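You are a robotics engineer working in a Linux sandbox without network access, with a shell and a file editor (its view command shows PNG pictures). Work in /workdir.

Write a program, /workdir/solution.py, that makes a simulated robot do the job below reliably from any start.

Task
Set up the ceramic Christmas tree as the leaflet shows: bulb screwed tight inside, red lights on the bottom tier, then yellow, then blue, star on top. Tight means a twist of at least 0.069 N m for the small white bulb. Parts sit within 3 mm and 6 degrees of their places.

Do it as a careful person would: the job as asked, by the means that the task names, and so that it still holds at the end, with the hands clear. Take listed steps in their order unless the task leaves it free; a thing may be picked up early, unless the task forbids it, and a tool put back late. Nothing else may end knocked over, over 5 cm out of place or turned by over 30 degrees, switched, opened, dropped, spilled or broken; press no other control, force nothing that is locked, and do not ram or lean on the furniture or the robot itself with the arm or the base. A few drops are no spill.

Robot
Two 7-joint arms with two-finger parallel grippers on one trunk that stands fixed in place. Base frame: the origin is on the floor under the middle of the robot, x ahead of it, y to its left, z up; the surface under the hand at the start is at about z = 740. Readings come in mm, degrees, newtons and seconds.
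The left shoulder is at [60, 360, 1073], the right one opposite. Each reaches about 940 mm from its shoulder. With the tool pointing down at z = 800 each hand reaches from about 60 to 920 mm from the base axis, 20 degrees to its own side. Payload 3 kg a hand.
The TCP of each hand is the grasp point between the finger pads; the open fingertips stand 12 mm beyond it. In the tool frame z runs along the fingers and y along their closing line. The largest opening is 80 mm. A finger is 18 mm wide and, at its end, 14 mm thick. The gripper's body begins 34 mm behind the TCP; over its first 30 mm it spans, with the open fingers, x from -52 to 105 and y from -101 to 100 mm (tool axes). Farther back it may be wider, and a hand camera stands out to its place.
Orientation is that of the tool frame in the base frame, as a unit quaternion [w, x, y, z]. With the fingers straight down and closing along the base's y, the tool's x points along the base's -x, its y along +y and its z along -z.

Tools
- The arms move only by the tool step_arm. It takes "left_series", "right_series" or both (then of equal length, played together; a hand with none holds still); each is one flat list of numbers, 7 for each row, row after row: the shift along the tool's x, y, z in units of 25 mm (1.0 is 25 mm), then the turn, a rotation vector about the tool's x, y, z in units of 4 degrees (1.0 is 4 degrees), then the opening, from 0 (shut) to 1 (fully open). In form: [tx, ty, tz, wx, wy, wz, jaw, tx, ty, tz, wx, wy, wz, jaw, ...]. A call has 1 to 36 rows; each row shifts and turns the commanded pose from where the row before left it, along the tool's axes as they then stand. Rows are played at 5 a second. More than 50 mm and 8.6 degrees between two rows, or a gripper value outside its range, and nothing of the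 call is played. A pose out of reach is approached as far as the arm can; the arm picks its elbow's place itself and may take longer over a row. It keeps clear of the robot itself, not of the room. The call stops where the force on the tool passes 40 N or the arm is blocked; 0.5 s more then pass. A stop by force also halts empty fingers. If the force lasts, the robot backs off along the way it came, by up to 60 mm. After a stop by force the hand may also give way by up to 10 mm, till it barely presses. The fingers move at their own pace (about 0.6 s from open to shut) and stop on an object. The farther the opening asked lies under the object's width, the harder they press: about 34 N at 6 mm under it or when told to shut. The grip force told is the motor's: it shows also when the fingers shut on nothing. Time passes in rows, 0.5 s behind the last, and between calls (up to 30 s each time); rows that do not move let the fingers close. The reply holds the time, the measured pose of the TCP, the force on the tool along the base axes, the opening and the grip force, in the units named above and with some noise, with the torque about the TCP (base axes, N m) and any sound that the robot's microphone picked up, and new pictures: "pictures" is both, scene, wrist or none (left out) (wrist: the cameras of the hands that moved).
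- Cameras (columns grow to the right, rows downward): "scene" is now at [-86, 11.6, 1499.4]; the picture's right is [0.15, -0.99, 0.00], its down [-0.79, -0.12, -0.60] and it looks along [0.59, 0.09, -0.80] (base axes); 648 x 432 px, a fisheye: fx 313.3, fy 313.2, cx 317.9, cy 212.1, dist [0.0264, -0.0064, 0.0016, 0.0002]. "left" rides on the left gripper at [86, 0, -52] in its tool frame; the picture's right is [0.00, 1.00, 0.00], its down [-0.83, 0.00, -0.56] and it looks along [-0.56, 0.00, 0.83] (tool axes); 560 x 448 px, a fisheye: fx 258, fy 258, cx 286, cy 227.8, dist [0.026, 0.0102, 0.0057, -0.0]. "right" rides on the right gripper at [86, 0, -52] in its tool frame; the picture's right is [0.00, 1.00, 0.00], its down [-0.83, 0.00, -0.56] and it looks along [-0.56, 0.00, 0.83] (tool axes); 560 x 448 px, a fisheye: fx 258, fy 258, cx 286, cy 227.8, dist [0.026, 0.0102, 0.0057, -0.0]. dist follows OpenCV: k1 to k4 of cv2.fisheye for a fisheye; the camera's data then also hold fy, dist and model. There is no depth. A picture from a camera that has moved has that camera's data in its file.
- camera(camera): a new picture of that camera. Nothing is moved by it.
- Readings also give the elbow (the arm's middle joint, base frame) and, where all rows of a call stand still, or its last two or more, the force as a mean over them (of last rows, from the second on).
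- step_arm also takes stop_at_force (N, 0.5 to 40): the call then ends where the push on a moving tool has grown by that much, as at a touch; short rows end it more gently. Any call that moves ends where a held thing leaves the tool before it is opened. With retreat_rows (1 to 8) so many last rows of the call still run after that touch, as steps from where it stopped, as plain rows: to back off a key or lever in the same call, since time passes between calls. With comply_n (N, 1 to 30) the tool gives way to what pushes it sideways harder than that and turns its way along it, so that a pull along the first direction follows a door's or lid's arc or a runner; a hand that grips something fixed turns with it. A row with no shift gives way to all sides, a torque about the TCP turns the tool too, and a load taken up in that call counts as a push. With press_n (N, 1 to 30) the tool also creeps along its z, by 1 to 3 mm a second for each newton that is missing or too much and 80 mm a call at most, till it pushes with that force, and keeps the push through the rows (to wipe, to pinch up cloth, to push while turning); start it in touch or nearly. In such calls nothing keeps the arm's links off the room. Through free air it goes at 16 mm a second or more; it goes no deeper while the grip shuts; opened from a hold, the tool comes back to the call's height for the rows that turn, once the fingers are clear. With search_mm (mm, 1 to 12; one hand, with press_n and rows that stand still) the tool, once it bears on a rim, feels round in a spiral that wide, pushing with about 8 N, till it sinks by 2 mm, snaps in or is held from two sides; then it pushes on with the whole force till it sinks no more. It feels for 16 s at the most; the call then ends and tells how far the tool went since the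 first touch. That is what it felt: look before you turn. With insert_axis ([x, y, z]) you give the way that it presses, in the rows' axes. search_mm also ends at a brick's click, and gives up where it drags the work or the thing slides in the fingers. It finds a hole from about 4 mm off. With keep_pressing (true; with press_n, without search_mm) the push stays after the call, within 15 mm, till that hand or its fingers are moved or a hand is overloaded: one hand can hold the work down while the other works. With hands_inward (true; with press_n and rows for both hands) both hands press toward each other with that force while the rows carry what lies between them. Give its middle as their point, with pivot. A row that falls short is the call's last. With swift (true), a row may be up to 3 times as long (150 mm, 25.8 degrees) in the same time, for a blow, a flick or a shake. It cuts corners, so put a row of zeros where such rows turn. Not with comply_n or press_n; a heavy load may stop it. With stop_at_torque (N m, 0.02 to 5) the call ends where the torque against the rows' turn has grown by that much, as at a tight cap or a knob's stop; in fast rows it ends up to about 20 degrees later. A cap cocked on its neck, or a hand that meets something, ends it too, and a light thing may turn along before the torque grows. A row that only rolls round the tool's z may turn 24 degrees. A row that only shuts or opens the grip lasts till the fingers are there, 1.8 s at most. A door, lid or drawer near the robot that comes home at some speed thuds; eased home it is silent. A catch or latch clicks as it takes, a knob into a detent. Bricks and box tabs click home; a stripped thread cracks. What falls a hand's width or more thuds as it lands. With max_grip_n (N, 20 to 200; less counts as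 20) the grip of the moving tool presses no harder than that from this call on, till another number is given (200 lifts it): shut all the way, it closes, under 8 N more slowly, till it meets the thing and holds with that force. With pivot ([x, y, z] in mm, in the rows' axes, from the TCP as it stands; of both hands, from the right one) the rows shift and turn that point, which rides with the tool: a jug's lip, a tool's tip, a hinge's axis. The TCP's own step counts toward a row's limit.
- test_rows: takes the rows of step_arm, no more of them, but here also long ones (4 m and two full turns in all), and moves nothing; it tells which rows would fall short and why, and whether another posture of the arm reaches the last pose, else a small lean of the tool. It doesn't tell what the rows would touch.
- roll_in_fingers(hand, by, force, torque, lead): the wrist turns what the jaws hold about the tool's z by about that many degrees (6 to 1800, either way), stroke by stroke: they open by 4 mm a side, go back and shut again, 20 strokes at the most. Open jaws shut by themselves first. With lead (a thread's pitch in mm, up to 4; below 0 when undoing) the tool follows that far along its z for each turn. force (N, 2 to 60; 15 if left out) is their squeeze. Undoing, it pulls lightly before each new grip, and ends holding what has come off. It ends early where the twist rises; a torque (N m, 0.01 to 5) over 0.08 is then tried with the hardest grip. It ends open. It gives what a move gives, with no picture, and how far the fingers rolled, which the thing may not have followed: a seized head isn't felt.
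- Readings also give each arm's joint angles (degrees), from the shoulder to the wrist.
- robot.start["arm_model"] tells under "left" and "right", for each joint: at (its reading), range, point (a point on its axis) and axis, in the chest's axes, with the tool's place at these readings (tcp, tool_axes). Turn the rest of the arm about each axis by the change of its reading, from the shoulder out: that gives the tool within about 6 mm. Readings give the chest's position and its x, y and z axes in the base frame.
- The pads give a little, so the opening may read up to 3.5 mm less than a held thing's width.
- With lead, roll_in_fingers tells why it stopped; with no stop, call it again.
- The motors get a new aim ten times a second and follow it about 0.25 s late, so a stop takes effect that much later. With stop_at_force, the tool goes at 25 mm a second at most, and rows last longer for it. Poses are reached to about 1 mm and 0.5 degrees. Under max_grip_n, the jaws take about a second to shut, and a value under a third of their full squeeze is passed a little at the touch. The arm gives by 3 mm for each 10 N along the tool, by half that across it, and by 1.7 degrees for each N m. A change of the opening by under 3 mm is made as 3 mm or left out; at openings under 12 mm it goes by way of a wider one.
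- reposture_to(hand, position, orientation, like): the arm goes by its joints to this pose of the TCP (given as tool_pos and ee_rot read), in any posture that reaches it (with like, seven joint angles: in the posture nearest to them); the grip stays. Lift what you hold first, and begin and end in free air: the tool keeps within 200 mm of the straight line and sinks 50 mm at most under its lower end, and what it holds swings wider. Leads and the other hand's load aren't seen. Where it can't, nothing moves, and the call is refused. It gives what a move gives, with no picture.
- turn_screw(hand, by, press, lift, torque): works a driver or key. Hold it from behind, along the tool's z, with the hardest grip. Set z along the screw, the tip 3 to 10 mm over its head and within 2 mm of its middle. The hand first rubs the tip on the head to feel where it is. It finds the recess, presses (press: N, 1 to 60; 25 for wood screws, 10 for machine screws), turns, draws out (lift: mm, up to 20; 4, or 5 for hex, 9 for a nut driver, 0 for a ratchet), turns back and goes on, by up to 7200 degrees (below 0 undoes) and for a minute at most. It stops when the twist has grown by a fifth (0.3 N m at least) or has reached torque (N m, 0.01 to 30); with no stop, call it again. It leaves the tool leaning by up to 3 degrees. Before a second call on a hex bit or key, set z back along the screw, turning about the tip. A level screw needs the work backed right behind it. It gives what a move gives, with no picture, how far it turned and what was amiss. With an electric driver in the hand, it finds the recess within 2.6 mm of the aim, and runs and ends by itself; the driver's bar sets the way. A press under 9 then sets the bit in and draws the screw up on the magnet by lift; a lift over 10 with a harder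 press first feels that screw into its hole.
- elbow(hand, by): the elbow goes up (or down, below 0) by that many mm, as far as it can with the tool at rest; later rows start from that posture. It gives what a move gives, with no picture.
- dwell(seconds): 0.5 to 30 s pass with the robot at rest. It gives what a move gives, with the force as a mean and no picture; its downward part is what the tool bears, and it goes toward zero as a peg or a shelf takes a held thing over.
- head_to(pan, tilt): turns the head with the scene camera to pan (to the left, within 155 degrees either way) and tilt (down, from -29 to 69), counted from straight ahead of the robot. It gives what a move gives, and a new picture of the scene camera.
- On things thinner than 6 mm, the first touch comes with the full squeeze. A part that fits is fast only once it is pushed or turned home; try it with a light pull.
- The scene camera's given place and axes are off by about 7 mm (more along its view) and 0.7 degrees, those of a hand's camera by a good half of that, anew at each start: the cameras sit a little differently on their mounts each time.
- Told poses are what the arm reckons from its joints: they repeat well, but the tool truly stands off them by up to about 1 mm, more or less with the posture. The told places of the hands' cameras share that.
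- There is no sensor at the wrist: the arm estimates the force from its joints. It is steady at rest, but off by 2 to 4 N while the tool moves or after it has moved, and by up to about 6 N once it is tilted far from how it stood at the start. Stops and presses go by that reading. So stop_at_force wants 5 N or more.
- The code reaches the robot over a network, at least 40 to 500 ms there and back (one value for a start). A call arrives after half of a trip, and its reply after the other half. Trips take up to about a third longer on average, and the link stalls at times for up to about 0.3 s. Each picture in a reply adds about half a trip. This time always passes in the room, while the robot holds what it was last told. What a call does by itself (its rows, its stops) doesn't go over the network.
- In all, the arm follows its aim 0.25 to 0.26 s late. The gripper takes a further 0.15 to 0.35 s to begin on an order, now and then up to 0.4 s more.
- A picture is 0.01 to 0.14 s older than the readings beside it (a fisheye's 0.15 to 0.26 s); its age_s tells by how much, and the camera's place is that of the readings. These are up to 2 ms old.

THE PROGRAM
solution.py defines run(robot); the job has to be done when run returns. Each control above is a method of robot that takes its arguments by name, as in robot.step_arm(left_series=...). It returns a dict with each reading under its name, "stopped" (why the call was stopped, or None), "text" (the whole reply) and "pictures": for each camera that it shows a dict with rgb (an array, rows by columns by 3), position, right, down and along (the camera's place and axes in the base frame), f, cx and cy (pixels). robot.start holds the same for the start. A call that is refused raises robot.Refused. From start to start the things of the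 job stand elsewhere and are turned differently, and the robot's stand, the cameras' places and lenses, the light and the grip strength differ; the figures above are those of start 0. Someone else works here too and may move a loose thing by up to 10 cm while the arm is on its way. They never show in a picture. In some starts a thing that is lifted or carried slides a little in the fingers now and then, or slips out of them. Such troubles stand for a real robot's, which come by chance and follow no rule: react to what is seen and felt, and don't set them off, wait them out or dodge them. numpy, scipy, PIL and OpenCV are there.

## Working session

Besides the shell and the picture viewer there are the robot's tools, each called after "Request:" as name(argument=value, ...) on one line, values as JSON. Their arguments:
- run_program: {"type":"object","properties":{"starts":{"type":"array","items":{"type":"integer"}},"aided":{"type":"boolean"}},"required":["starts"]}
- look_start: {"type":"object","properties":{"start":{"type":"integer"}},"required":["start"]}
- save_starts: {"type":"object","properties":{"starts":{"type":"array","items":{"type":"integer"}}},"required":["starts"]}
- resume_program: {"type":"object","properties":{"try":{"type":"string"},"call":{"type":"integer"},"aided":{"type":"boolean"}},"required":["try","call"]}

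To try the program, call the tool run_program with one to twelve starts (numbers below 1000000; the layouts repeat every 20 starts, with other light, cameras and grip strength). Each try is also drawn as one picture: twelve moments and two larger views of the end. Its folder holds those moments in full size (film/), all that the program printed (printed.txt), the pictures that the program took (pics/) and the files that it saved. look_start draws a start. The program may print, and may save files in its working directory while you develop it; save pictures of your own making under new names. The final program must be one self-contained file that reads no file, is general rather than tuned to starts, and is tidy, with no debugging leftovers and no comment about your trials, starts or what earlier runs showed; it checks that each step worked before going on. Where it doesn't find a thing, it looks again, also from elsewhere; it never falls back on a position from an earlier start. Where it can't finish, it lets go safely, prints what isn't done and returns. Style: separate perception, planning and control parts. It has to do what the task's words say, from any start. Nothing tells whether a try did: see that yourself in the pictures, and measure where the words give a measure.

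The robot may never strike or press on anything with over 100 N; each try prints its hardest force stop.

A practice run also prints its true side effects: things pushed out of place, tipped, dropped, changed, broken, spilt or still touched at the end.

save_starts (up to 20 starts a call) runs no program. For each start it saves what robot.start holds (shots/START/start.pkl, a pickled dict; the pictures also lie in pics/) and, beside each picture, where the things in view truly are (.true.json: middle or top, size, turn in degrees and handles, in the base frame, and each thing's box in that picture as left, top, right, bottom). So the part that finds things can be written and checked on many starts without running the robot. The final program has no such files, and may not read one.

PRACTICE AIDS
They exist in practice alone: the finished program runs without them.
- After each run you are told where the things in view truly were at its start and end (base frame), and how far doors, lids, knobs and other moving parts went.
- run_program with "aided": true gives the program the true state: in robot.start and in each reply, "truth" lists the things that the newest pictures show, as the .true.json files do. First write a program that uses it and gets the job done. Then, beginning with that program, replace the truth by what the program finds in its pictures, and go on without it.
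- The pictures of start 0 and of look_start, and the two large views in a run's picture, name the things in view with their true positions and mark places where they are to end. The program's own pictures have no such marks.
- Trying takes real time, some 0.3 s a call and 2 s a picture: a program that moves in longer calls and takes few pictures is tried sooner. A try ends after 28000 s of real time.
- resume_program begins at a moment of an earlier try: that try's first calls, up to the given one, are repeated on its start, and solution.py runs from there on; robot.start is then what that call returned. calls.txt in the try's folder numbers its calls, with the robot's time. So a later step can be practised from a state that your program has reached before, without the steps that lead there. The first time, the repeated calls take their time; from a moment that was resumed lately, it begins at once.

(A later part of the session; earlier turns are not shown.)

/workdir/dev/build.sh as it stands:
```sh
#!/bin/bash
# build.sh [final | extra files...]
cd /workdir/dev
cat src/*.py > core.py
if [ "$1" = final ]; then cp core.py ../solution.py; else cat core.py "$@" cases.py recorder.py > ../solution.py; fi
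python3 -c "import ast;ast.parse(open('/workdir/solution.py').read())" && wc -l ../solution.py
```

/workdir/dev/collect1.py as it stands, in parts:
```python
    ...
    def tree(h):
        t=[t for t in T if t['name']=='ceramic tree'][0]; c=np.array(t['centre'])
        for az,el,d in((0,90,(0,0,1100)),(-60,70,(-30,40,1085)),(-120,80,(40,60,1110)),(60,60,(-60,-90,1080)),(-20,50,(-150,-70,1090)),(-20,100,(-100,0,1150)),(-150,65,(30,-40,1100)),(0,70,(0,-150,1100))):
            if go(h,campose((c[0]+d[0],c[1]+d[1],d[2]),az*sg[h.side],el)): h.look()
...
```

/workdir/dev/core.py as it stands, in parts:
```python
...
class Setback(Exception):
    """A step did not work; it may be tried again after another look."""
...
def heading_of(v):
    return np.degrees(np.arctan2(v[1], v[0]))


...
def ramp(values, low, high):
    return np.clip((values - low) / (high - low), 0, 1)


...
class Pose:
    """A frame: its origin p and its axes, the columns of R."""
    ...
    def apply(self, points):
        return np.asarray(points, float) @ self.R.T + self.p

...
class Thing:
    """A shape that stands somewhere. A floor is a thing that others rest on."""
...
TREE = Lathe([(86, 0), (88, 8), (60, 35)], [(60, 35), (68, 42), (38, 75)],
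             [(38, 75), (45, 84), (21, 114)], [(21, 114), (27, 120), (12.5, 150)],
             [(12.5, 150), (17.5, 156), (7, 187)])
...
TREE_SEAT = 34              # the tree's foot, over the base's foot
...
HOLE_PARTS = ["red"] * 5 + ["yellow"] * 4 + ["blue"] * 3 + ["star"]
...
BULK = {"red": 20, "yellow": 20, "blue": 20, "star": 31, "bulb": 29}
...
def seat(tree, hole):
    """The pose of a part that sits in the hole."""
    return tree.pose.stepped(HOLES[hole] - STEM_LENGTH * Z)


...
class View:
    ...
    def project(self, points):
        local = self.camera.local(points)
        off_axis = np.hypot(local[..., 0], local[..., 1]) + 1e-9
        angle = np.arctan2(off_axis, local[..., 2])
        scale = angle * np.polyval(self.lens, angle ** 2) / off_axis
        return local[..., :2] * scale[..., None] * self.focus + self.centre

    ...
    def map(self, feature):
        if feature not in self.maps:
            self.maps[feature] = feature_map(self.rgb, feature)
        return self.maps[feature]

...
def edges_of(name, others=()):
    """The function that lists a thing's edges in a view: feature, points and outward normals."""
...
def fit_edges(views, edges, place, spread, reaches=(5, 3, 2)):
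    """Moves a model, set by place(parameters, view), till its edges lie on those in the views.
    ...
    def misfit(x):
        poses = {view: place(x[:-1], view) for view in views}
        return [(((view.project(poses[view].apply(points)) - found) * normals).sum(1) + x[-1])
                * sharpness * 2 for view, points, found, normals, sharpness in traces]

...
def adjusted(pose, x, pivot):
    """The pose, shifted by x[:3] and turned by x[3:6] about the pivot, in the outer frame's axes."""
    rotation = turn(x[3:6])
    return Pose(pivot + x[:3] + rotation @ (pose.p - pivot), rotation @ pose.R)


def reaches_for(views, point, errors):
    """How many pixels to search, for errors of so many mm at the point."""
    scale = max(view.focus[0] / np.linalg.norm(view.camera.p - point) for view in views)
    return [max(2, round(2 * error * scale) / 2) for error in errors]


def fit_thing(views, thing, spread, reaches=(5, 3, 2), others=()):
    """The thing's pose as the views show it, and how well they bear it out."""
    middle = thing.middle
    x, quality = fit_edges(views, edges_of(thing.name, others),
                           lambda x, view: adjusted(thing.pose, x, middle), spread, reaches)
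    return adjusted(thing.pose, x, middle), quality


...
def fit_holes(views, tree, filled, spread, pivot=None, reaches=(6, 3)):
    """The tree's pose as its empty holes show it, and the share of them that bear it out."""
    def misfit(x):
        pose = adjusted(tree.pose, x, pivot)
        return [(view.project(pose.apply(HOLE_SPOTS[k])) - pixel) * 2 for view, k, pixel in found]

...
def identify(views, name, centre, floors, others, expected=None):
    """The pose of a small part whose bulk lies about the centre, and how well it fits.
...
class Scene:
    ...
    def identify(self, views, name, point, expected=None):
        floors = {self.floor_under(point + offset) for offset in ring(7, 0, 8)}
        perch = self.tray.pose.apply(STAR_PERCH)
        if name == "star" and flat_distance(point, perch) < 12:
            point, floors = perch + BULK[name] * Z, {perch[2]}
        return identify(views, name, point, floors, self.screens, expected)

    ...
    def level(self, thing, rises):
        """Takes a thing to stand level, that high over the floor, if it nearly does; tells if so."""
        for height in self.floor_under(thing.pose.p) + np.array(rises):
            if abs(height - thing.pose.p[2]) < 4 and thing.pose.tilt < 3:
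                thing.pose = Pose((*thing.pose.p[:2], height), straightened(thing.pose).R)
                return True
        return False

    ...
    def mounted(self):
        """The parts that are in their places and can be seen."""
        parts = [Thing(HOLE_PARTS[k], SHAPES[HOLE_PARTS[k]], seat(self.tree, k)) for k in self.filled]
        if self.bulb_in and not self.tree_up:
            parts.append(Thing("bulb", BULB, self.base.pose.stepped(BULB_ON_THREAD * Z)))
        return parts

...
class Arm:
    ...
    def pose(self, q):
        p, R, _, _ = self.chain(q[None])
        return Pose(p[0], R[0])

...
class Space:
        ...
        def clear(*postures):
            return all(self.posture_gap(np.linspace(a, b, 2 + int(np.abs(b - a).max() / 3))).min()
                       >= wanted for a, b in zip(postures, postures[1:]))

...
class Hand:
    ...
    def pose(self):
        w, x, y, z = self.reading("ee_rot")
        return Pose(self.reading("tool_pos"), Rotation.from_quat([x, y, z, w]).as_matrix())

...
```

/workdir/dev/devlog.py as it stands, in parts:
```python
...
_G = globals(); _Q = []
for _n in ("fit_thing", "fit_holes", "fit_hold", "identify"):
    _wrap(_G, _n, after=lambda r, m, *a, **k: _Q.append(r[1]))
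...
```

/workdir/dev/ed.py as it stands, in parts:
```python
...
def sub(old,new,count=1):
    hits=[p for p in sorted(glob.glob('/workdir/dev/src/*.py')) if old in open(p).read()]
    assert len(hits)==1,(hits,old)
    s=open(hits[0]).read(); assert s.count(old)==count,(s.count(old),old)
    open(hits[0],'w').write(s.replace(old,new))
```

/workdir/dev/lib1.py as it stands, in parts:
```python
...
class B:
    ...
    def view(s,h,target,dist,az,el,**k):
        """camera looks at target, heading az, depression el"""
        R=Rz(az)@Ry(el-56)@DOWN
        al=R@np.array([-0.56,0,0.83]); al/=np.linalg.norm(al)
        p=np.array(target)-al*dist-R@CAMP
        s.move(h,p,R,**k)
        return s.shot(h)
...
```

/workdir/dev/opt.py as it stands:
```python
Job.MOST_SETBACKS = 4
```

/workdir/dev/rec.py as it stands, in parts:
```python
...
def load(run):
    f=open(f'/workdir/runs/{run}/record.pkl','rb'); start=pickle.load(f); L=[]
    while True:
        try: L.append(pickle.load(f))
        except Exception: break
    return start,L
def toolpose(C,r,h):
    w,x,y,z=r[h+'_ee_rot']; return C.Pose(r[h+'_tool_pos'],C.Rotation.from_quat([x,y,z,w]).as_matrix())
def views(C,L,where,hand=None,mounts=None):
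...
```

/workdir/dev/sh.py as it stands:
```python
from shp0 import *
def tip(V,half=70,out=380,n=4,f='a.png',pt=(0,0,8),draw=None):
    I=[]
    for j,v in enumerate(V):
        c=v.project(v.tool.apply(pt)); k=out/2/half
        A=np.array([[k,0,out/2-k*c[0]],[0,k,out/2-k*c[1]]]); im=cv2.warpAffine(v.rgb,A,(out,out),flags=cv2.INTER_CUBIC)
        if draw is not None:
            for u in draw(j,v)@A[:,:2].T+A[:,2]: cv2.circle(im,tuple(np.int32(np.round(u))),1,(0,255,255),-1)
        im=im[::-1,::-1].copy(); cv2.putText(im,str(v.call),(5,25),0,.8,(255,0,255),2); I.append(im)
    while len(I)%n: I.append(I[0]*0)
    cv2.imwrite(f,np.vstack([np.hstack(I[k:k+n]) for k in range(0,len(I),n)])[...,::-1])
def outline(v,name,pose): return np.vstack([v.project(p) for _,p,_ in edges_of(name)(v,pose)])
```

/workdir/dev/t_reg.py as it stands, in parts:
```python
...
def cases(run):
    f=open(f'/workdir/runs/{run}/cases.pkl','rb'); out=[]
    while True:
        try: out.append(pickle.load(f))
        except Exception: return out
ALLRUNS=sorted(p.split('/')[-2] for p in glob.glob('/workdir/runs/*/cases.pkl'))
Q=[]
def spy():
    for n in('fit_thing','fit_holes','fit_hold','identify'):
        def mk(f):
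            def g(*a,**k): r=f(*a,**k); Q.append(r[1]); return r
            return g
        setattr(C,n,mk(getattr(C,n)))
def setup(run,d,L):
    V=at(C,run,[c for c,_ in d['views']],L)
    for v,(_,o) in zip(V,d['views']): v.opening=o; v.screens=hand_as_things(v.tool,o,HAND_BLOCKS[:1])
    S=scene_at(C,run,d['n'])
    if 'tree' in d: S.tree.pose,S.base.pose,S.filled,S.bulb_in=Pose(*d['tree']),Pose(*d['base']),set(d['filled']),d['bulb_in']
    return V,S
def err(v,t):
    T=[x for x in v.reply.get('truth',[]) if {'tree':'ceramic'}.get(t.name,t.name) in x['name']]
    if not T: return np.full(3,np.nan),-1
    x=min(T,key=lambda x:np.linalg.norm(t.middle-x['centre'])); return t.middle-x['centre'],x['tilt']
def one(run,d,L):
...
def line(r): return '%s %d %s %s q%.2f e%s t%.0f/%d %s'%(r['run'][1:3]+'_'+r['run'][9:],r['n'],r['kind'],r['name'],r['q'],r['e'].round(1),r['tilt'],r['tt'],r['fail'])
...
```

View /workdir/dev/a.png

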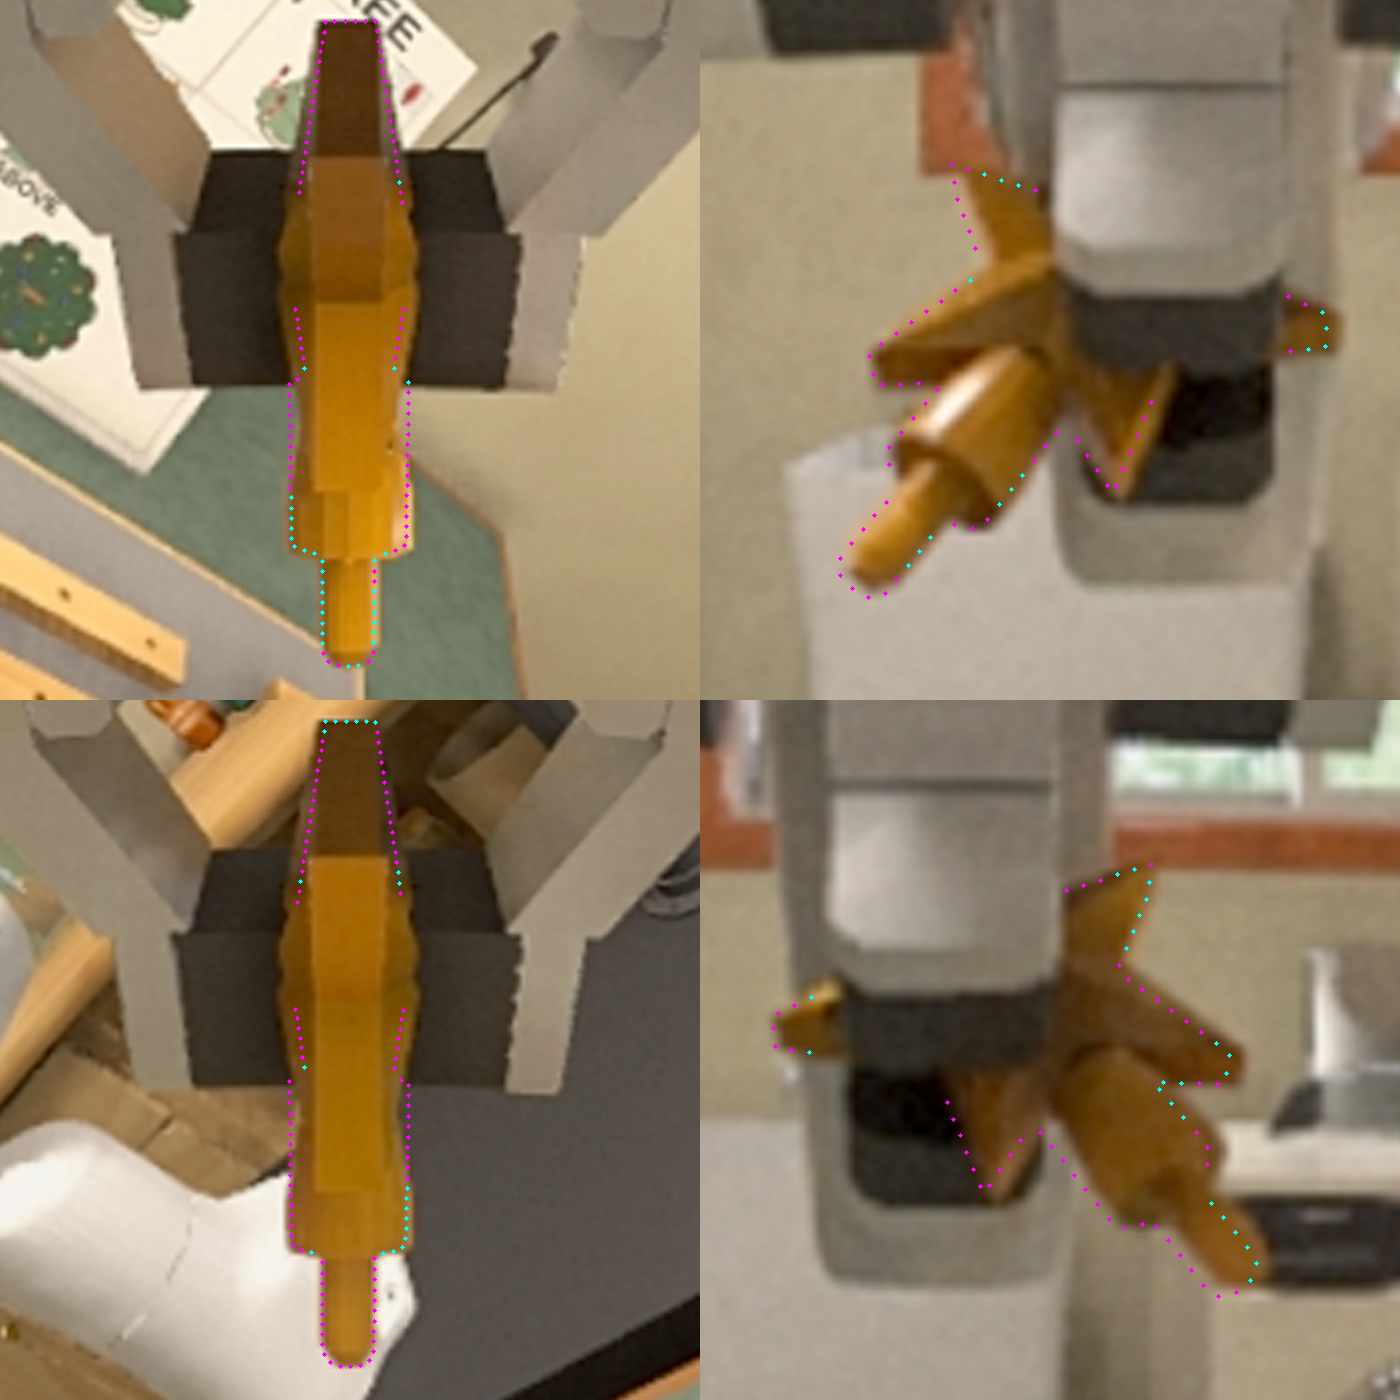

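```bash
cd /workdir/dev; export OMP_NUM_THREADS=1 OPENBLAS_NUM_THREADS=1; cat > s2.py <<'E'
from t_show import *
for run,a,b in (('026_start22',567,590),('029_start46',473,496),('030_start57',597,620),('030_start75',543,590)):
    L=load(run)[1]; print(run)
    for c in range(a,b):
        r=L[c-1][2]
        if isinstance(r,str) or not r['pictures']: continue
        h=list(r['pictures'])[0]; tp=toolpose(C,r,h)
        s=[(x['yaw'],x['tilt']) for x in r['truth'] if 'star' in x['name']]; t=[x['yaw'] for x in r['truth'] if 'ceramic' in x['name']]
        print(' ',c,L[c-1][3][3:5],'toolY head %.1f'%((heading_of(tp.R[:,1])-90)%180),'star',[(round(y%180),tl) for y,tl in s],'tree',[round(y%180) for y in t])
E
python s2.py
```

```text
026_start22
  567 ['play', 'move'] toolY head 91.1 star [(89, 0)] tree [115]
  568 ['play', 'move'] toolY head 91.1 star [(89, 0)] tree [115]
  571 ['play', 'move'] toolY head 87.2 star [(89, 0)] tree [115]
  577 ['play', 'move'] toolY head 119.0 star [(119, 0)] tree [115]
  578 ['play', 'move'] toolY head 119.5 star [(120, 0)] tree [115]
  581 ['play', 'move'] toolY head 119.6 star [(120, 0)] tree [115]
  584 ['play', 'move'] toolY head 119.6 star [(120, 0)] tree [115]
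  585 ['play', 'move'] toolY head 119.6 star [(120, 0)] tree [115]
  589 ['play', 'move'] toolY head 0.1 star [(120, 0)] tree [115]
029_start46
  473 ['play', 'move'] toolY head 92.3 star [(92, 0)] tree [0]
  474 ['play', 'move'] toolY head 92.3 star [(92, 0)] tree [0]
  477 ['play', 'move'] toolY head 102.7 star [(92, 0)] tree [0]
  483 ['play', 'move'] toolY head 0.1 star [(0, 0)] tree [0]
  484 ['play', 'move'] toolY head 0.0 star [(0, 0)] tree [0]
  487 ['play', 'move'] toolY head 0.3 star [(0, 1)] tree [0]
  490 ['play', 'move'] toolY head 0.3 star [(1, 0)] tree [0]
  491 ['play', 'move'] toolY head 0.3 star [(1, 0)] tree [0]
030_start57
  598 ['play', 'move'] toolY head 92.8 star [(91, 0)] tree [52]
  599 ['play', 'move'] toolY head 92.4 star [(91, 0)] tree [52]
  602 ['play', 'move'] toolY head 86.0 star [(91, 0)] tree [52]
  608 ['play', 'move'] toolY head 52.4 star [(52, 0)] tree [52]
  609 ['play', 'move'] toolY head 52.4 star [(52, 0)] tree [52]
  612 ['play', 'move'] toolY head 52.5 star [(53, 1)] tree [52]
  615 ['play', 'move'] toolY head 52.6 star [(53, 0)] tree [52]
  616 ['play', 'move'] toolY head 52.6 star [(53, 0)] tree [52]
030_start75
  543 ['play', 'move'] toolY head 91.6 star [(90, 0)] tree [105]
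  544 ['play', 'move'] toolY head 91.5 star [(90, 0)] tree [105]
  547 ['play', 'move'] toolY head 94.2 star [(90, 0)] tree [105]
  554 ['play', 'move'] toolY head 105.4 star [(105, 1)] tree [105]
  555 ['play', 'move'] toolY head 105.4 star [(105, 0)] tree [105]
  563 ['play', 'move'] toolY head 179.6 star [(157, 52)] tree [105]
  564 ['play', 'move'] toolY head 90.1 star [(157, 52)] tree [105]
  570 ['play', 'move'] toolY head 0.5 star [(23, 52)] tree [105]
  571 ['play', 'move'] toolY head 89.8 star [(23, 52)] tree [105]
  575 ['play', 'move'] toolY head 105.2 star [(105, 1)] tree [105]
  576 ['play', 'move'] toolY head 105.3 star [(105, 1)] tree [105]
  579 ['play', 'move'] toolY head 105.3 star [(105, 3)] tree [105]
  582 ['play', 'move'] toolY head 105.3 star [(105, 0)] tree [105]
  583 ['play', 'move'] toolY head 105.3 star [(105, 0)] tree [105]
  587 ['play', 'move'] toolY head 179.8 star [(105, 0)] tree [105]
```

```bash
cd /workdir/dev; export OMP_NUM_THREADS=1 OPENBLAS_NUM_THREADS=1; cat > s3.py <<'E'
from t_reg import *
spy()
for run in sys.argv[1:] or ALLRUNS:
    L=load(run)[1]; out=[]
    for d in cases(run):
        if d['name']=='tree' and d['kind']=='refind':
            t0=time.time(); r=one(run,d,L); T=tr(r['V'][-1],'ceramic')
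            if not T: continue
            e=(heading_of(r['t'].pose.R[:,0])-T[0]['yaw']+90)%180-90
            out.append('%d:%d %.1f/%.1f/q%.2f%s'%(d['n'],len(d['filled']),e,np.linalg.norm(r['e'][:2]),r['q'],r['fail']))
    if out: print(run,' | '.join(out))
E
python s3.py
```

```text
019_start20 106:0 -0.3/3.1/q1.00 | 107:0 -0.4/3.1/q0.91 | 118:0 -0.1/2.7/q0.82 | 134:0 0.0/1.1/q1.00 | 156:1 0.3/0.4/q1.00 | 179:2 0.2/1.7/q0.94 | 206:3 -0.5/3.0/q1.00 | 229:4 0.3/2.3/q0.75 | 251:5 0.2/2.7/q0.79 | 274:6 0.4/1.3/q1.00 | 297:6 0.4/0.9/q1.00 | 453:7 0.9/2.9/q0.75 | 482:8 0.2/1.5/q1.00 | 512:9 -0.2/2.6/q1.00 | 535:9 -0.4/3.0/q1.00 | 558:9 -0.6/3.2/q1.00 | 582:9 -0.6/2.9/q1.00 | 630:9 -0.5/2.7/q1.00 | 653:10 0.4/2.6/q1.00 | 696:11 -0.8/1.1/q1.00 | 719:11 -0.8/1.3/q1.00 | 742:11 -0.8/1.1/q1.00 | 765:11 -0.8/1.1/q1.00 | 814:11 -0.1/1.3/q1.00 | 838:12 -0.0/1.5/q1.00
019_start22 160:0 -0.3/2.8/q0.91 | 161:0 -0.5/2.8/q0.90 | 172:0 -0.2/3.0/q0.90 | 188:0 -0.0/3.1/q1.00 | 211:1 -0.5/1.7/q1.00 | 232:2 -0.2/2.0/q1.00 | 245:3 -0.2/2.3/q1.00 | 246:3 -0.2/2.4/q0.94 | 257:3 -0.3/2.1/q0.89 | 277:3 -0.1/2.4/q0.78 | 321:4 0.4/1.2/q1.00 | 363:4 0.2/1.8/q1.00 | 386:4 0.1/1.9/q1.00 | 409:5 0.2/2.4/q1.00 | 453:5 0.3/2.5/q0.80 | 476:6 0.7/2.6/q1.00 | 498:7 0.6/1.7/q1.00 | 551:8 -0.5/2.2/q1.00 | 574:8 -0.4/2.1/q1.00 | 601:9 0.4/1.7/q0.75 | 656:9 4.9/30.5/q0.00FAIL
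026_start22 167:0 -0.4/2.6/q0.91 | 168:0 -0.5/2.8/q0.90 | 179:0 -0.3/2.6/q0.90 | 196:0 -0.5/3.2/q1.00 | 221:1 -0.3/1.7/q1.00 | 244:2 -0.1/2.4/q1.00 | 299:3 -0.1/2.4/q0.90 | 342:4 0.3/1.8/q1.00 | 362:5 -0.6/2.2/q0.80 | 387:6 0.2/1.9/q0.80 | 414:7 -0.8/2.3/q1.00 | 441:8 0.3/2.0/q1.00 | 468:9 -0.0/2.1/q1.00 | 492:9 -0.4/2.0/q1.00 | 515:10 -0.2/2.0/q1.00 | 528:11 1.0/2.2/q1.00 | 529:11 0.7/1.8/q0.75 | 540:11 0.4/1.6/q0.75 | 556:11 0.5/2.6/q1.00 | 578:12 0.5/1.5/q1.00
026_start38 59:0 0.2/1.0/q0.91 | 60:0 0.1/1.1/q0.95 | 71:0 -0.2/1.1/q0.90 | 180:0 -0.2/2.1/q0.92 | 181:0 -0.2/2.0/q0.78 | 192:0 0.4/2.9/q0.91 | 205:0 0.2/2.4/q1.00 | 230:1 0.6/1.5/q1.00 | 255:1 0.4/0.6/q1.00 | 281:2 0.1/0.9/q1.00 | 311:3 -0.2/2.4/q1.00
028_start50 87:0 0.2/2.2/q0.92 | 88:0 0.1/2.3/q0.83 | 99:0 -0.4/2.4/q0.87 | 116:0 -0.2/2.8/q1.00 | 147:1 -0.6/3.2/q1.00 | 174:1 -0.5/2.6/q1.00 | 198:2 -0.2/2.8/q0.75 | 228:3 0.5/2.2/q1.00 | 241:4 0.0/1.8/q1.00 | 242:4 0.0/1.9/q0.94 | 253:4 -0.4/1.4/q0.94 | 270:4 -1.0/2.5/q1.00 | 301:5 -0.2/2.1/q0.80 | 328:6 -0.8/2.3/q1.00 | 352:7 -0.1/2.1/q1.00 | 387:8 -0.1/3.2/q1.00 | 388:8 -0.1/2.4/q1.00 | 399:8 0.4/1.2/q1.00 | 417:8 0.5/1.4/q0.67 | 444:8 1.0/1.8/q0.67 | 468:9 -0.2/1.9/q1.00 | 492:10 -0.0/2.5/q1.00 | 503:11 -0.1/2.5/q1.00 | 504:11 0.2/2.7/q1.00 | 515:11 1.0/1.8/q1.00 | 533:11 1.0/1.3/q1.00
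028_start58 59:0 0.2/1.3/q0.91 | 60:0 0.2/1.3/q0.90 | 71:0 -0.1/1.4/q0.86
029_start46 113:0 -0.1/2.6/q0.91 | 114:0 -0.1/2.8/q0.90 | 125:0 0.6/2.3/q0.95 | 144:0 0.5/2.4/q1.00 | 172:1 -0.6/1.9/q1.00 | 194:2 -0.5/1.4/q1.00 | 219:3 -0.2/1.6/q1.00 | 246:4 -0.6/1.8/q0.67 | 270:5 -0.2/2.1/q0.83 | 296:6 -0.8/2.4/q1.00 | 326:7 -0.5/1.4/q1.00 | 353:7 -0.8/2.9/q1.00 | 377:8 1.0/2.8/q0.75 | 403:9 -0.0/1.8/q0.88 | 429:10 0.2/1.8/q1.00 | 457:11 0.1/2.2/q1.00 | 484:12 0.1/2.4/q1.00
030_start57 122:0 0.3/2.1/q1.00 | 123:0 0.3/52.7/q0.50 | 160:0 0.2/2.9/q1.00 | 161:0 0.1/2.6/q0.95 | 172:0 0.2/2.0/q0.90 | 189:0 0.2/2.2/q0.77 | 218:1 0.4/1.7/q1.00 | 243:2 0.6/0.6/q0.75 | 266:3 0.4/0.9/q1.00 | 289:4 -1.2/2.0/q1.00 | 320:4 -1.5/2.3/q1.00 | 352:4 -0.4/2.2/q1.00 | 379:5 0.4/1.4/q1.00 | 404:5 -0.4/1.5/q1.00 | 432:6 -1.1/1.4/q0.75 | 458:7 -0.2/1.2/q1.00 | 483:8 -0.5/1.2/q1.00 | 506:9 0.7/1.5/q1.00 | 533:10 0.8/2.1/q1.00 | 585:11 1.1/0.8/q1.00 | 609:12 0.1/0.8/q1.00
030_start75 142:0 -0.1/2.2/q0.91 | 143:0 -0.0/2.5/q0.86 | 154:0 -0.3/1.6/q0.90 | 171:0 -0.4/1.6/q1.00 | 195:1 0.6/1.5/q1.00 | 221:2 -0.4/0.9/q1.00 | 250:3 -0.5/1.8/q1.00 | 274:4 0.6/3.2/q1.00 | 304:5 0.6/2.5/q0.80 | 332:5 0.5/2.1/q0.80 | 362:6 -0.5/2.5/q1.00 | 388:7 2.6/5.5/q0.50 | 416:8 2.5/2.5/q1.00 | 438:9 1.1/2.2/q1.00 | 463:10 0.9/2.6/q1.00 | 477:11 0.3/0.1/q1.00 | 478:11 -0.4/1.5/q0.75 | 489:11 -0.3/5.6/q0.25FAIL | 530:11 -0.1/1.4/q1.00 | 555:12 -0.1/1.4/q1.00 | 576:12 -0.1/1.1/q1.00
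```

```bash
cd /workdir/dev; export OMP_NUM_THREADS=1 OPENBLAS_NUM_THREADS=1; cat ed.py; cat > s4.py <<'E'
from t_reg import *
spy()
def fit_lights(views, tree, filled, spread, pivot, reaches):
    def edges(view, pose):
        shown = Thing("tree", TREE, pose)
        for k in filled:
            yield from edges_of(HOLE_PARTS[k], [shown])(view, seat(shown, k))
    x, q = fit_edges(views, edges, lambda x, view: adjusted(tree.pose, x, pivot), spread, reaches)
    return adjusted(tree.pose, x, pivot), q
for run in sys.argv[1:] or ALLRUNS:
    L=load(run)[1]; out=[]
    for d in cases(run):
        if d['name']=='tree' and d['kind']=='refind' and d['filled']:
            V,S=setup(run,d,L); t=S.tree; t.pose=Pose(*d['prior']); S.level(t,(0,TREE_SEAT)); T=tr(V[-1],'ceramic')
            if not T: continue
            t0=time.time(); t.pose,q=fit_lights(V,t,S.filled,(3,3,.5,.1,.1,1.5),t.pose.p,reaches_for(V,t.middle,(5,3,1.5))); dt=time.time()-t0
            ql=fit_lights(V[-1:],t,S.filled,(3,3,.5,.1,.1,1.5),t.pose.p,reaches_for(V,t.middle,(1.5,)))[1]
            e=(heading_of(t.pose.R[:,0])-T[0]['yaw']+90)%180-90
            out.append('%d:%d %.1f/%.1f/q%.2f,%.2f'%(d['n'],len(d['filled']),e,np.linalg.norm(err(V[-1],t)[0][:2]),q,ql))
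    if out: print(run,' | '.join(out),'%.1fs'%dt)
E
python s4.py 026_start22 028_start50 029_start46 030_start75 019_start22
```

```text
import glob
def sub(old,new,count=1):
    hits=[p for p in sorted(glob.glob('/workdir/dev/src/*.py')) if old in open(p).read()]
    assert len(hits)==1,(hits,old)
    s=open(hits[0]).read(); assert s.count(old)==count,(s.count(old),old)
    open(hits[0],'w').write(s.replace(old,new))
026_start22 221:1 -0.5/3.2/q0.00,0.00 | 244:2 -0.5/2.3/q0.93,0.96 | 299:3 -0.2/2.3/q0.96,0.98 | 342:4 0.5/1.4/q0.96,0.96 | 362:5 -0.5/2.3/q0.86,0.90 | 387:6 -0.2/1.9/q0.86,0.87 | 414:7 0.0/1.6/q0.91,0.92 | 441:8 -0.2/1.2/q0.87,0.87 | 468:9 -0.5/2.1/q0.82,0.80 | 492:9 -0.6/1.8/q0.80,0.78 | 515:10 -0.3/1.8/q0.70,0.71 | 528:11 0.3/2.1/q0.95,0.95 | 529:11 0.3/2.2/q0.93,0.92 | 540:11 -0.3/2.7/q0.89,0.95 | 556:11 -0.5/2.7/q0.63,0.70 | 578:12 0.1/1.8/q0.81,0.78 0.2s
028_start50 147:1 -0.2/2.8/q0.00,0.00 | 174:1 -0.6/3.2/q0.00,0.00 | 198:2 0.4/2.6/q0.96,0.96 | 228:3 0.5/2.2/q0.93,0.92 | 241:4 -0.4/2.3/q1.00,1.00 | 242:4 -0.3/2.3/q1.00,1.00 | 253:4 -0.5/1.7/q1.00,1.00 | 270:4 -0.6/0.9/q0.95,0.96 | 301:5 -0.2/1.6/q0.89,0.88 | 328:6 -0.4/2.4/q0.80,0.75 | 352:7 -0.2/2.3/q0.91,0.92 | 387:8 -0.2/3.6/q0.87,0.86 | 388:8 -0.3/2.9/q0.84,0.82 | 399:8 0.2/1.7/q0.78,0.81 | 417:8 0.4/1.8/q0.79,0.80 | 444:8 0.5/2.1/q0.74,0.77 | 468:9 -0.4/1.8/q0.76,0.75 | 492:10 -0.5/2.4/q0.69,0.71 | 503:11 -0.6/2.0/q0.85,0.86 | 504:11 -0.6/1.9/q0.85,0.84 | 515:11 0.2/1.1/q0.85,0.87 | 533:11 0.2/1.0/q0.77,0.76 0.2s
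029_start46 172:1 -0.3/3.0/q0.95,0.88 | 194:2 -0.7/1.3/q0.96,0.96 | 219:3 -0.7/1.0/q0.95,0.96 | 246:4 -0.6/1.7/q0.95,0.94 | 270:5 -0.2/2.2/q0.88,0.90 | 296:6 -0.4/1.9/q0.96,0.95 | 326:7 -0.3/1.3/q0.79,0.81 | 353:7 -0.7/2.1/q0.89,0.87 | 377:8 -0.1/1.2/q0.82,0.82 | 403:9 -0.2/1.7/q0.80,0.85 | 429:10 -0.1/2.2/q0.67,0.68 | 457:11 -0.3/1.3/q0.80,0.79 | 484:12 -0.4/2.6/q0.79,0.75 0.2s
030_start75 195:1 1.0/1.7/q0.94,0.96 | 221:2 -0.4/1.4/q0.00,0.00 | 250:3 -0.4/1.5/q0.97,0.98 | 274:4 -0.6/1.0/q0.91,0.92 | 304:5 0.4/2.5/q0.97,0.96 | 332:5 0.4/2.0/q0.97,0.96 | 362:6 -0.0/2.0/q0.91,0.93 | 388:7 0.1/2.1/q0.85,0.87 | 416:8 -0.1/1.6/q0.87,0.87 | 438:9 0.3/2.2/q0.72,0.75 | 463:10 0.5/1.5/q0.73,0.73 | 477:11 -0.2/0.9/q0.93,0.93 | 478:11 -0.2/0.6/q0.82,0.86 | 489:11 0.3/0.8/q0.90,0.93 | 530:11 0.2/1.2/q0.79,0.78 | 555:12 0.4/0.9/q0.81,0.80 | 576:12 0.4/0.8/q0.84,0.80 0.2s
019_start22 211:1 -1.0/2.7/q0.00,0.00 | 232:2 -0.8/2.0/q0.96,0.92 | 245:3 -0.6/2.6/q1.00,1.00 | 246:3 -0.6/2.7/q1.00,1.00 | 257:3 -0.5/2.6/q0.98,1.00 | 277:3 -0.2/3.3/q0.98,0.96 | 321:4 0.4/0.5/q0.95,0.96 | 363:4 0.1/0.5/q0.95,0.96 | 386:4 0.6/0.8/q0.96,0.96 | 409:5 0.0/2.6/q0.90,0.88 | 453:5 0.1/2.4/q0.89,0.90 | 476:6 0.4/2.5/q0.88,0.93 | 498:7 0.2/1.6/q0.83,0.84 | 551:8 -0.2/1.8/q0.89,0.86 | 574:8 -0.2/1.9/q0.89,0.87 | 601:9 -0.4/2.1/q0.78,0.77 | 656:9 8.4/23.2/q0.09,0.09 0.1s
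```

```bash
cd /workdir/dev; export OMP_NUM_THREADS=1 OPENBLAS_NUM_THREADS=1; cp -r src src_bak_030; cat > e1.py <<'E'
from ed import sub
sub('''    agreeing = np.sum(np.linalg.norm(misfit(x), axis=1) < 4)
    return adjusted(tree.pose, x, pivot), agreeing / len(expected)
''','''    agreeing = np.sum(np.linalg.norm(misfit(x), axis=1) < 4)
    return adjusted(tree.pose, x, pivot), agreeing / max(len(expected), 3)


def fit_tree(views, tree, filled, spread, pivot, error):
    """The tree's pose as its lights and then its holes show it, and how well they bear it out."""
    def edges(view, pose):
        shown = Thing("tree", TREE, pose)
        for k in filled:
            yield from edges_of(HOLE_PARTS[k], [shown])(view, seat(shown, k))

    x, by_lights = fit_edges(views, edges, lambda x, view: adjusted(tree.pose, x, pivot), spread,
                             reaches_for(views, tree.middle, (error, 3, 1.5)))
    if by_lights > 0.5:
        tree, error = Thing("tree", TREE, adjusted(tree.pose, x, pivot)), 3
        spread = np.minimum(spread, (1.5, 1.5, 1.5, 0.5, 0.5, 0.5))
    pose, by_holes = fit_holes(views, tree, filled, spread, pivot,
                               reaches_for(views, tree.middle, (error, 2)))
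    return pose, max(by_lights, by_holes)
''')
sub('''    pose, quality = fit_holes([view], tree, filled, (1, 1, 2, 2, 2, 1), view.tool.p, (10, 5, 3))
''','''    pose, quality = fit_tree([view], tree, filled, (1, 1, 2, 2, 2, 1), view.tool.p, 6)
''')
sub('''    def refind(self, thing, views):
        """Brings a thing's pose up to date from close views."""
        if thing is self.tree:
            rise, sway = (0.5, 0.1) if self.level(thing, (0, TREE_SEAT)) else (2, 1)
            pose, quality = fit_holes(views, thing, self.filled, (3, 3, rise, sway, sway, 1.5),
                                      reaches=reaches_for(views, thing.middle, (5, 2)))
        elif thing is self.base:
            rise, sway = (0.5, 0.3) if self.level(thing, (0,)) else (2, 2)
            pose, quality = fit_thing(views, thing, (3, 3, rise, sway, sway, 0.01),
                                      reaches_for(views, thing.middle, (6, 3, 1.5)),
                                      [self.tree, *self.mounted()])
        else:
            bulk = thing.pose.apply(BULK[thing.name] * Z)
            pose, quality = self.identify(views, thing.name, bulk, thing.pose)
        if quality < 0.5:
            raise Setback(f"the {thing.name} is not where it was")
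        thing.pose = pose
''','''    def fit(self, thing, views):
        """A thing's pose as close views show it, and how well they bear it out."""
        if thing is self.tree:
            rise, sway = (0.5, 0.1) if self.level(thing, (0, TREE_SEAT)) else (2, 1)
            return fit_tree(views, thing, self.filled, (3, 3, rise, sway, sway, 1.5), thing.pose.p, 5)
        if thing is self.base:
            rise, sway = (0.5, 0.3) if self.level(thing, (0,)) else (2, 2)
            return fit_thing(views, thing, (3, 3, rise, sway, sway, 0.01),
                             reaches_for(views, thing.middle, (6, 3, 1.5)),
                             [self.tree, *self.mounted()])
        return self.identify(views, thing.name, thing.pose.apply(BULK[thing.name] * Z), thing.pose)

    def refind(self, thing, views):
        """Brings a thing's pose up to date. The last view must show that it is still there."""
        thing.pose, quality = self.fit(thing, views)
        if quality < 0.5 or self.fit(thing, views[-1:])[1] < 0.3:
            raise Setback(f"the {thing.name} is not where it was")
''')
sub('''def fit_holes(views, tree, filled, spread, pivot=None, reaches=(6, 3)):''','''def fit_holes(views, tree, filled, spread, pivot, reaches):''')
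sub('''    pivot = tree.pose.p if pivot is None else pivot
''','')
sub('''fit_holes(views, tree, filled, (3, 3, 2, 0.5, 0.5, 2))''','''fit_holes(views, tree, filled, (3, 3, 2, 0.5, 0.5, 2), pose.p, (6, 3))''')
E
python e1.py; ./build.sh devlog.py opt.py; sed -i "s/for n in('fit_thing','fit_holes','fit_hold','identify')/for n in('fit_thing','fit_tree','fit_hold','identify')/" t_reg.py; sed -i 's/for _n in ("fit_thing", "fit_holes", "fit_hold", "identify")/for _n in ("fit_thing", "fit_tree", "fit_hold", "identify")/' devlog.py
cat > s5.py <<'E'
from t_reg import *
spy()
R=[]
for run in ALLRUNS:
    L=load(run)[1]
    for d in cases(run):
        if d['name'] in sys.argv[1] and d['kind']=='refind':
            Q.clear(); r=one(run,d,L); T=tr(r['V'][-1],'ceramic'); r['q'],r['ql']=Q[1] if d['name'] in('tree','base') else [q for q in Q][-1],Q[-1]
            r['ye']=(heading_of(r['t'].pose.R[:,0])-T[0]['yaw']+90)%180-90 if T and d['name']=='tree' else 0; r.pop('V'); R.append(r)
for n in sorted({r['name'] for r in R}):
    g=[r for r in R if r['name']==n]
    print(n,len(g),'q',np.percentile([r['q'] for r in g],[0,2,10,50]).round(2),'last',np.percentile([r['ql'] for r in g],[0,2,10,50]).round(2),'e',np.nanpercentile([np.linalg.norm(r['e']) for r in g],[50,90,98]).round(1),'yaw',np.percentile([abs(r['ye']) for r in g],[50,90,98]).round(1))
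for r in R:
    if r['fail'] or r['ql']<0.55 or r['q']<0.65 and r['name']=='tree': print(line(r),'last %.2f'%r['ql'])
E
(python s5.py tree,base > o1.txt &  python s5.py red,yellow,blue,bulb,star > o2.txt; wait); cat o1.txt o2.txt
```

```text
2317 ../solution.py
base 29 q [0.68 0.72 0.78 0.97] last [0.66 0.69 0.78 0.96] e [1.1 1.5 1.8] yaw [0. 0. 0.]
tree 165 q [0.09 0.71 0.8  1.  ] last [0.09 0.33 0.67 0.88] e [2.3 3.1 3.6] yaw [0.3 0.7 0.9]
19_22 188 refind tree q1.00 e[-2.5  1.7  1.2] t0/0  last 0.33
19_22 211 refind tree q1.00 e[-1.4  1.   1.2] t0/0  last 0.33
19_22 656 refind tree q0.09 e[-29.9  -5.8  -2.8] t0/9 FAIL last 0.09
26_22 196 refind tree q1.00 e[-3.   1.1  1.2] t0/0  last 0.33
26_22 221 refind tree q1.00 e[-1.6  0.2  1.2] t0/0  last 0.33
26_38 205 refind tree q1.00 e[2.2 1.1 0.6] t0/0  last 0.33
26_38 230 refind tree q1.00 e[ 1.5 -0.3  0.6] t0/0  last 0.33
26_38 255 refind tree q1.00 e[0.6 0.1 0.6] t0/0  last 0.33
28_50 147 refind tree q1.00 e[-3.1  0.3  0.7] t0/0  last 0.33
28_50 174 refind tree q1.00 e[-2.5  0.4  0.7] t0/0  last 0.33
29_46 144 refind tree q1.00 e[0.3 2.4 1.8] t0/0  last 0.33
30_57 123 refind tree q0.50 e[-29.4 -43.8   1. ] t0/0 FAIL last 0.09
30_75 171 refind tree q1.00 e[-0.5  1.6  0.4] t0/0  last 0.33
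30_75 221 refind tree q1.00 e[0.4 0.8 0.4] t0/0  last 0.33
blue 34 q [0.78 0.85 0.92 1.02] last [0.78 0.85 0.92 1.02] e [1.  1.6 2. ] yaw [0. 0. 0.]
bulb 20 q [0.65 0.69 0.76 0.88] last [0.65 0.69 0.76 0.88] e [1.2 2.1 2.9] yaw [0. 0. 0.]
red 56 q [0.94 0.96 0.99 1.03] last [0.94 0.96 0.99 1.03] e [1.  1.8 1.9] yaw [0. 0. 0.]
star 10 q [0.7  0.7  0.71 0.78] last [0.7  0.7  0.71 0.78] e [2.1 3.3 8. ] yaw [0. 0. 0.]
yellow 54 q [0.8  0.8  0.87 0.98] last [0.8  0.8  0.87 0.98] e [1.4 2.1 2.4] yaw [0. 0. 0.]
```

```bash
cd /workdir/dev; export OMP_NUM_THREADS=1 OPENBLAS_NUM_THREADS=1; python - <<'E'
from ed import sub
sub('''agreeing / max(len(expected), 3)''','''(agreeing + 0.4) / (len(expected) + 1)''')
sub('''            return tree.pose, 0.0
        x = solve''','''            return tree.pose, 0.4 / (len(expected) + 1)
        x = solve''')
E
./build.sh devlog.py opt.py; cat > s6.py <<'E'
from t_show import *
I=[]
fm=C.feature_map
def amber(rgb,lo,hi):
    red, green, blue = np.log(cv2.GaussianBlur(np.float32(rgb), (0, 0), 0.6) + 8).transpose(2, 0, 1)
    return ramp(green-blue,lo,hi)
for a in '30_75:544 30_75:555:follow_hold 29_46:474 29_46:484:follow_hold 26_22:568 30_57:598 28_50:547'.split():
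    run,n,*kind=a.split(':'); run='0%s_start%s'%tuple(run.split('_')); L=load(run)[1]
    d=[d for d in cases(run) if d['n']==int(n) and (not kind or d['kind']==kind[0])][-1]; r=one(run,d,L); v=r['V'][-1]; t=r['t']
    out=220; c=v.project(t.middle); half=36*258/np.linalg.norm(v.camera.p-t.middle); k=out/2/half
    A=np.array([[k,0,out/2-k*c[0]],[0,k,out/2-k*c[1]]]); w=lambda im: cv2.warpAffine(im,A,(out,out),flags=cv2.INTER_CUBIC)[::-1,::-1]
    g=lambda m: np.uint8(np.dstack([m]*3)*255)
    I.append(np.vstack([w(v.rgb),w(g(v.map('gold'))),w(g(amber(v.rgb,0,2.5))),w(g(amber(v.rgb,0.7,1.5)))]))
cv2.imwrite('a.png',np.hstack(I)[...,::-1])
E
python s6.py
```

```text
2317 ../solution.py
```

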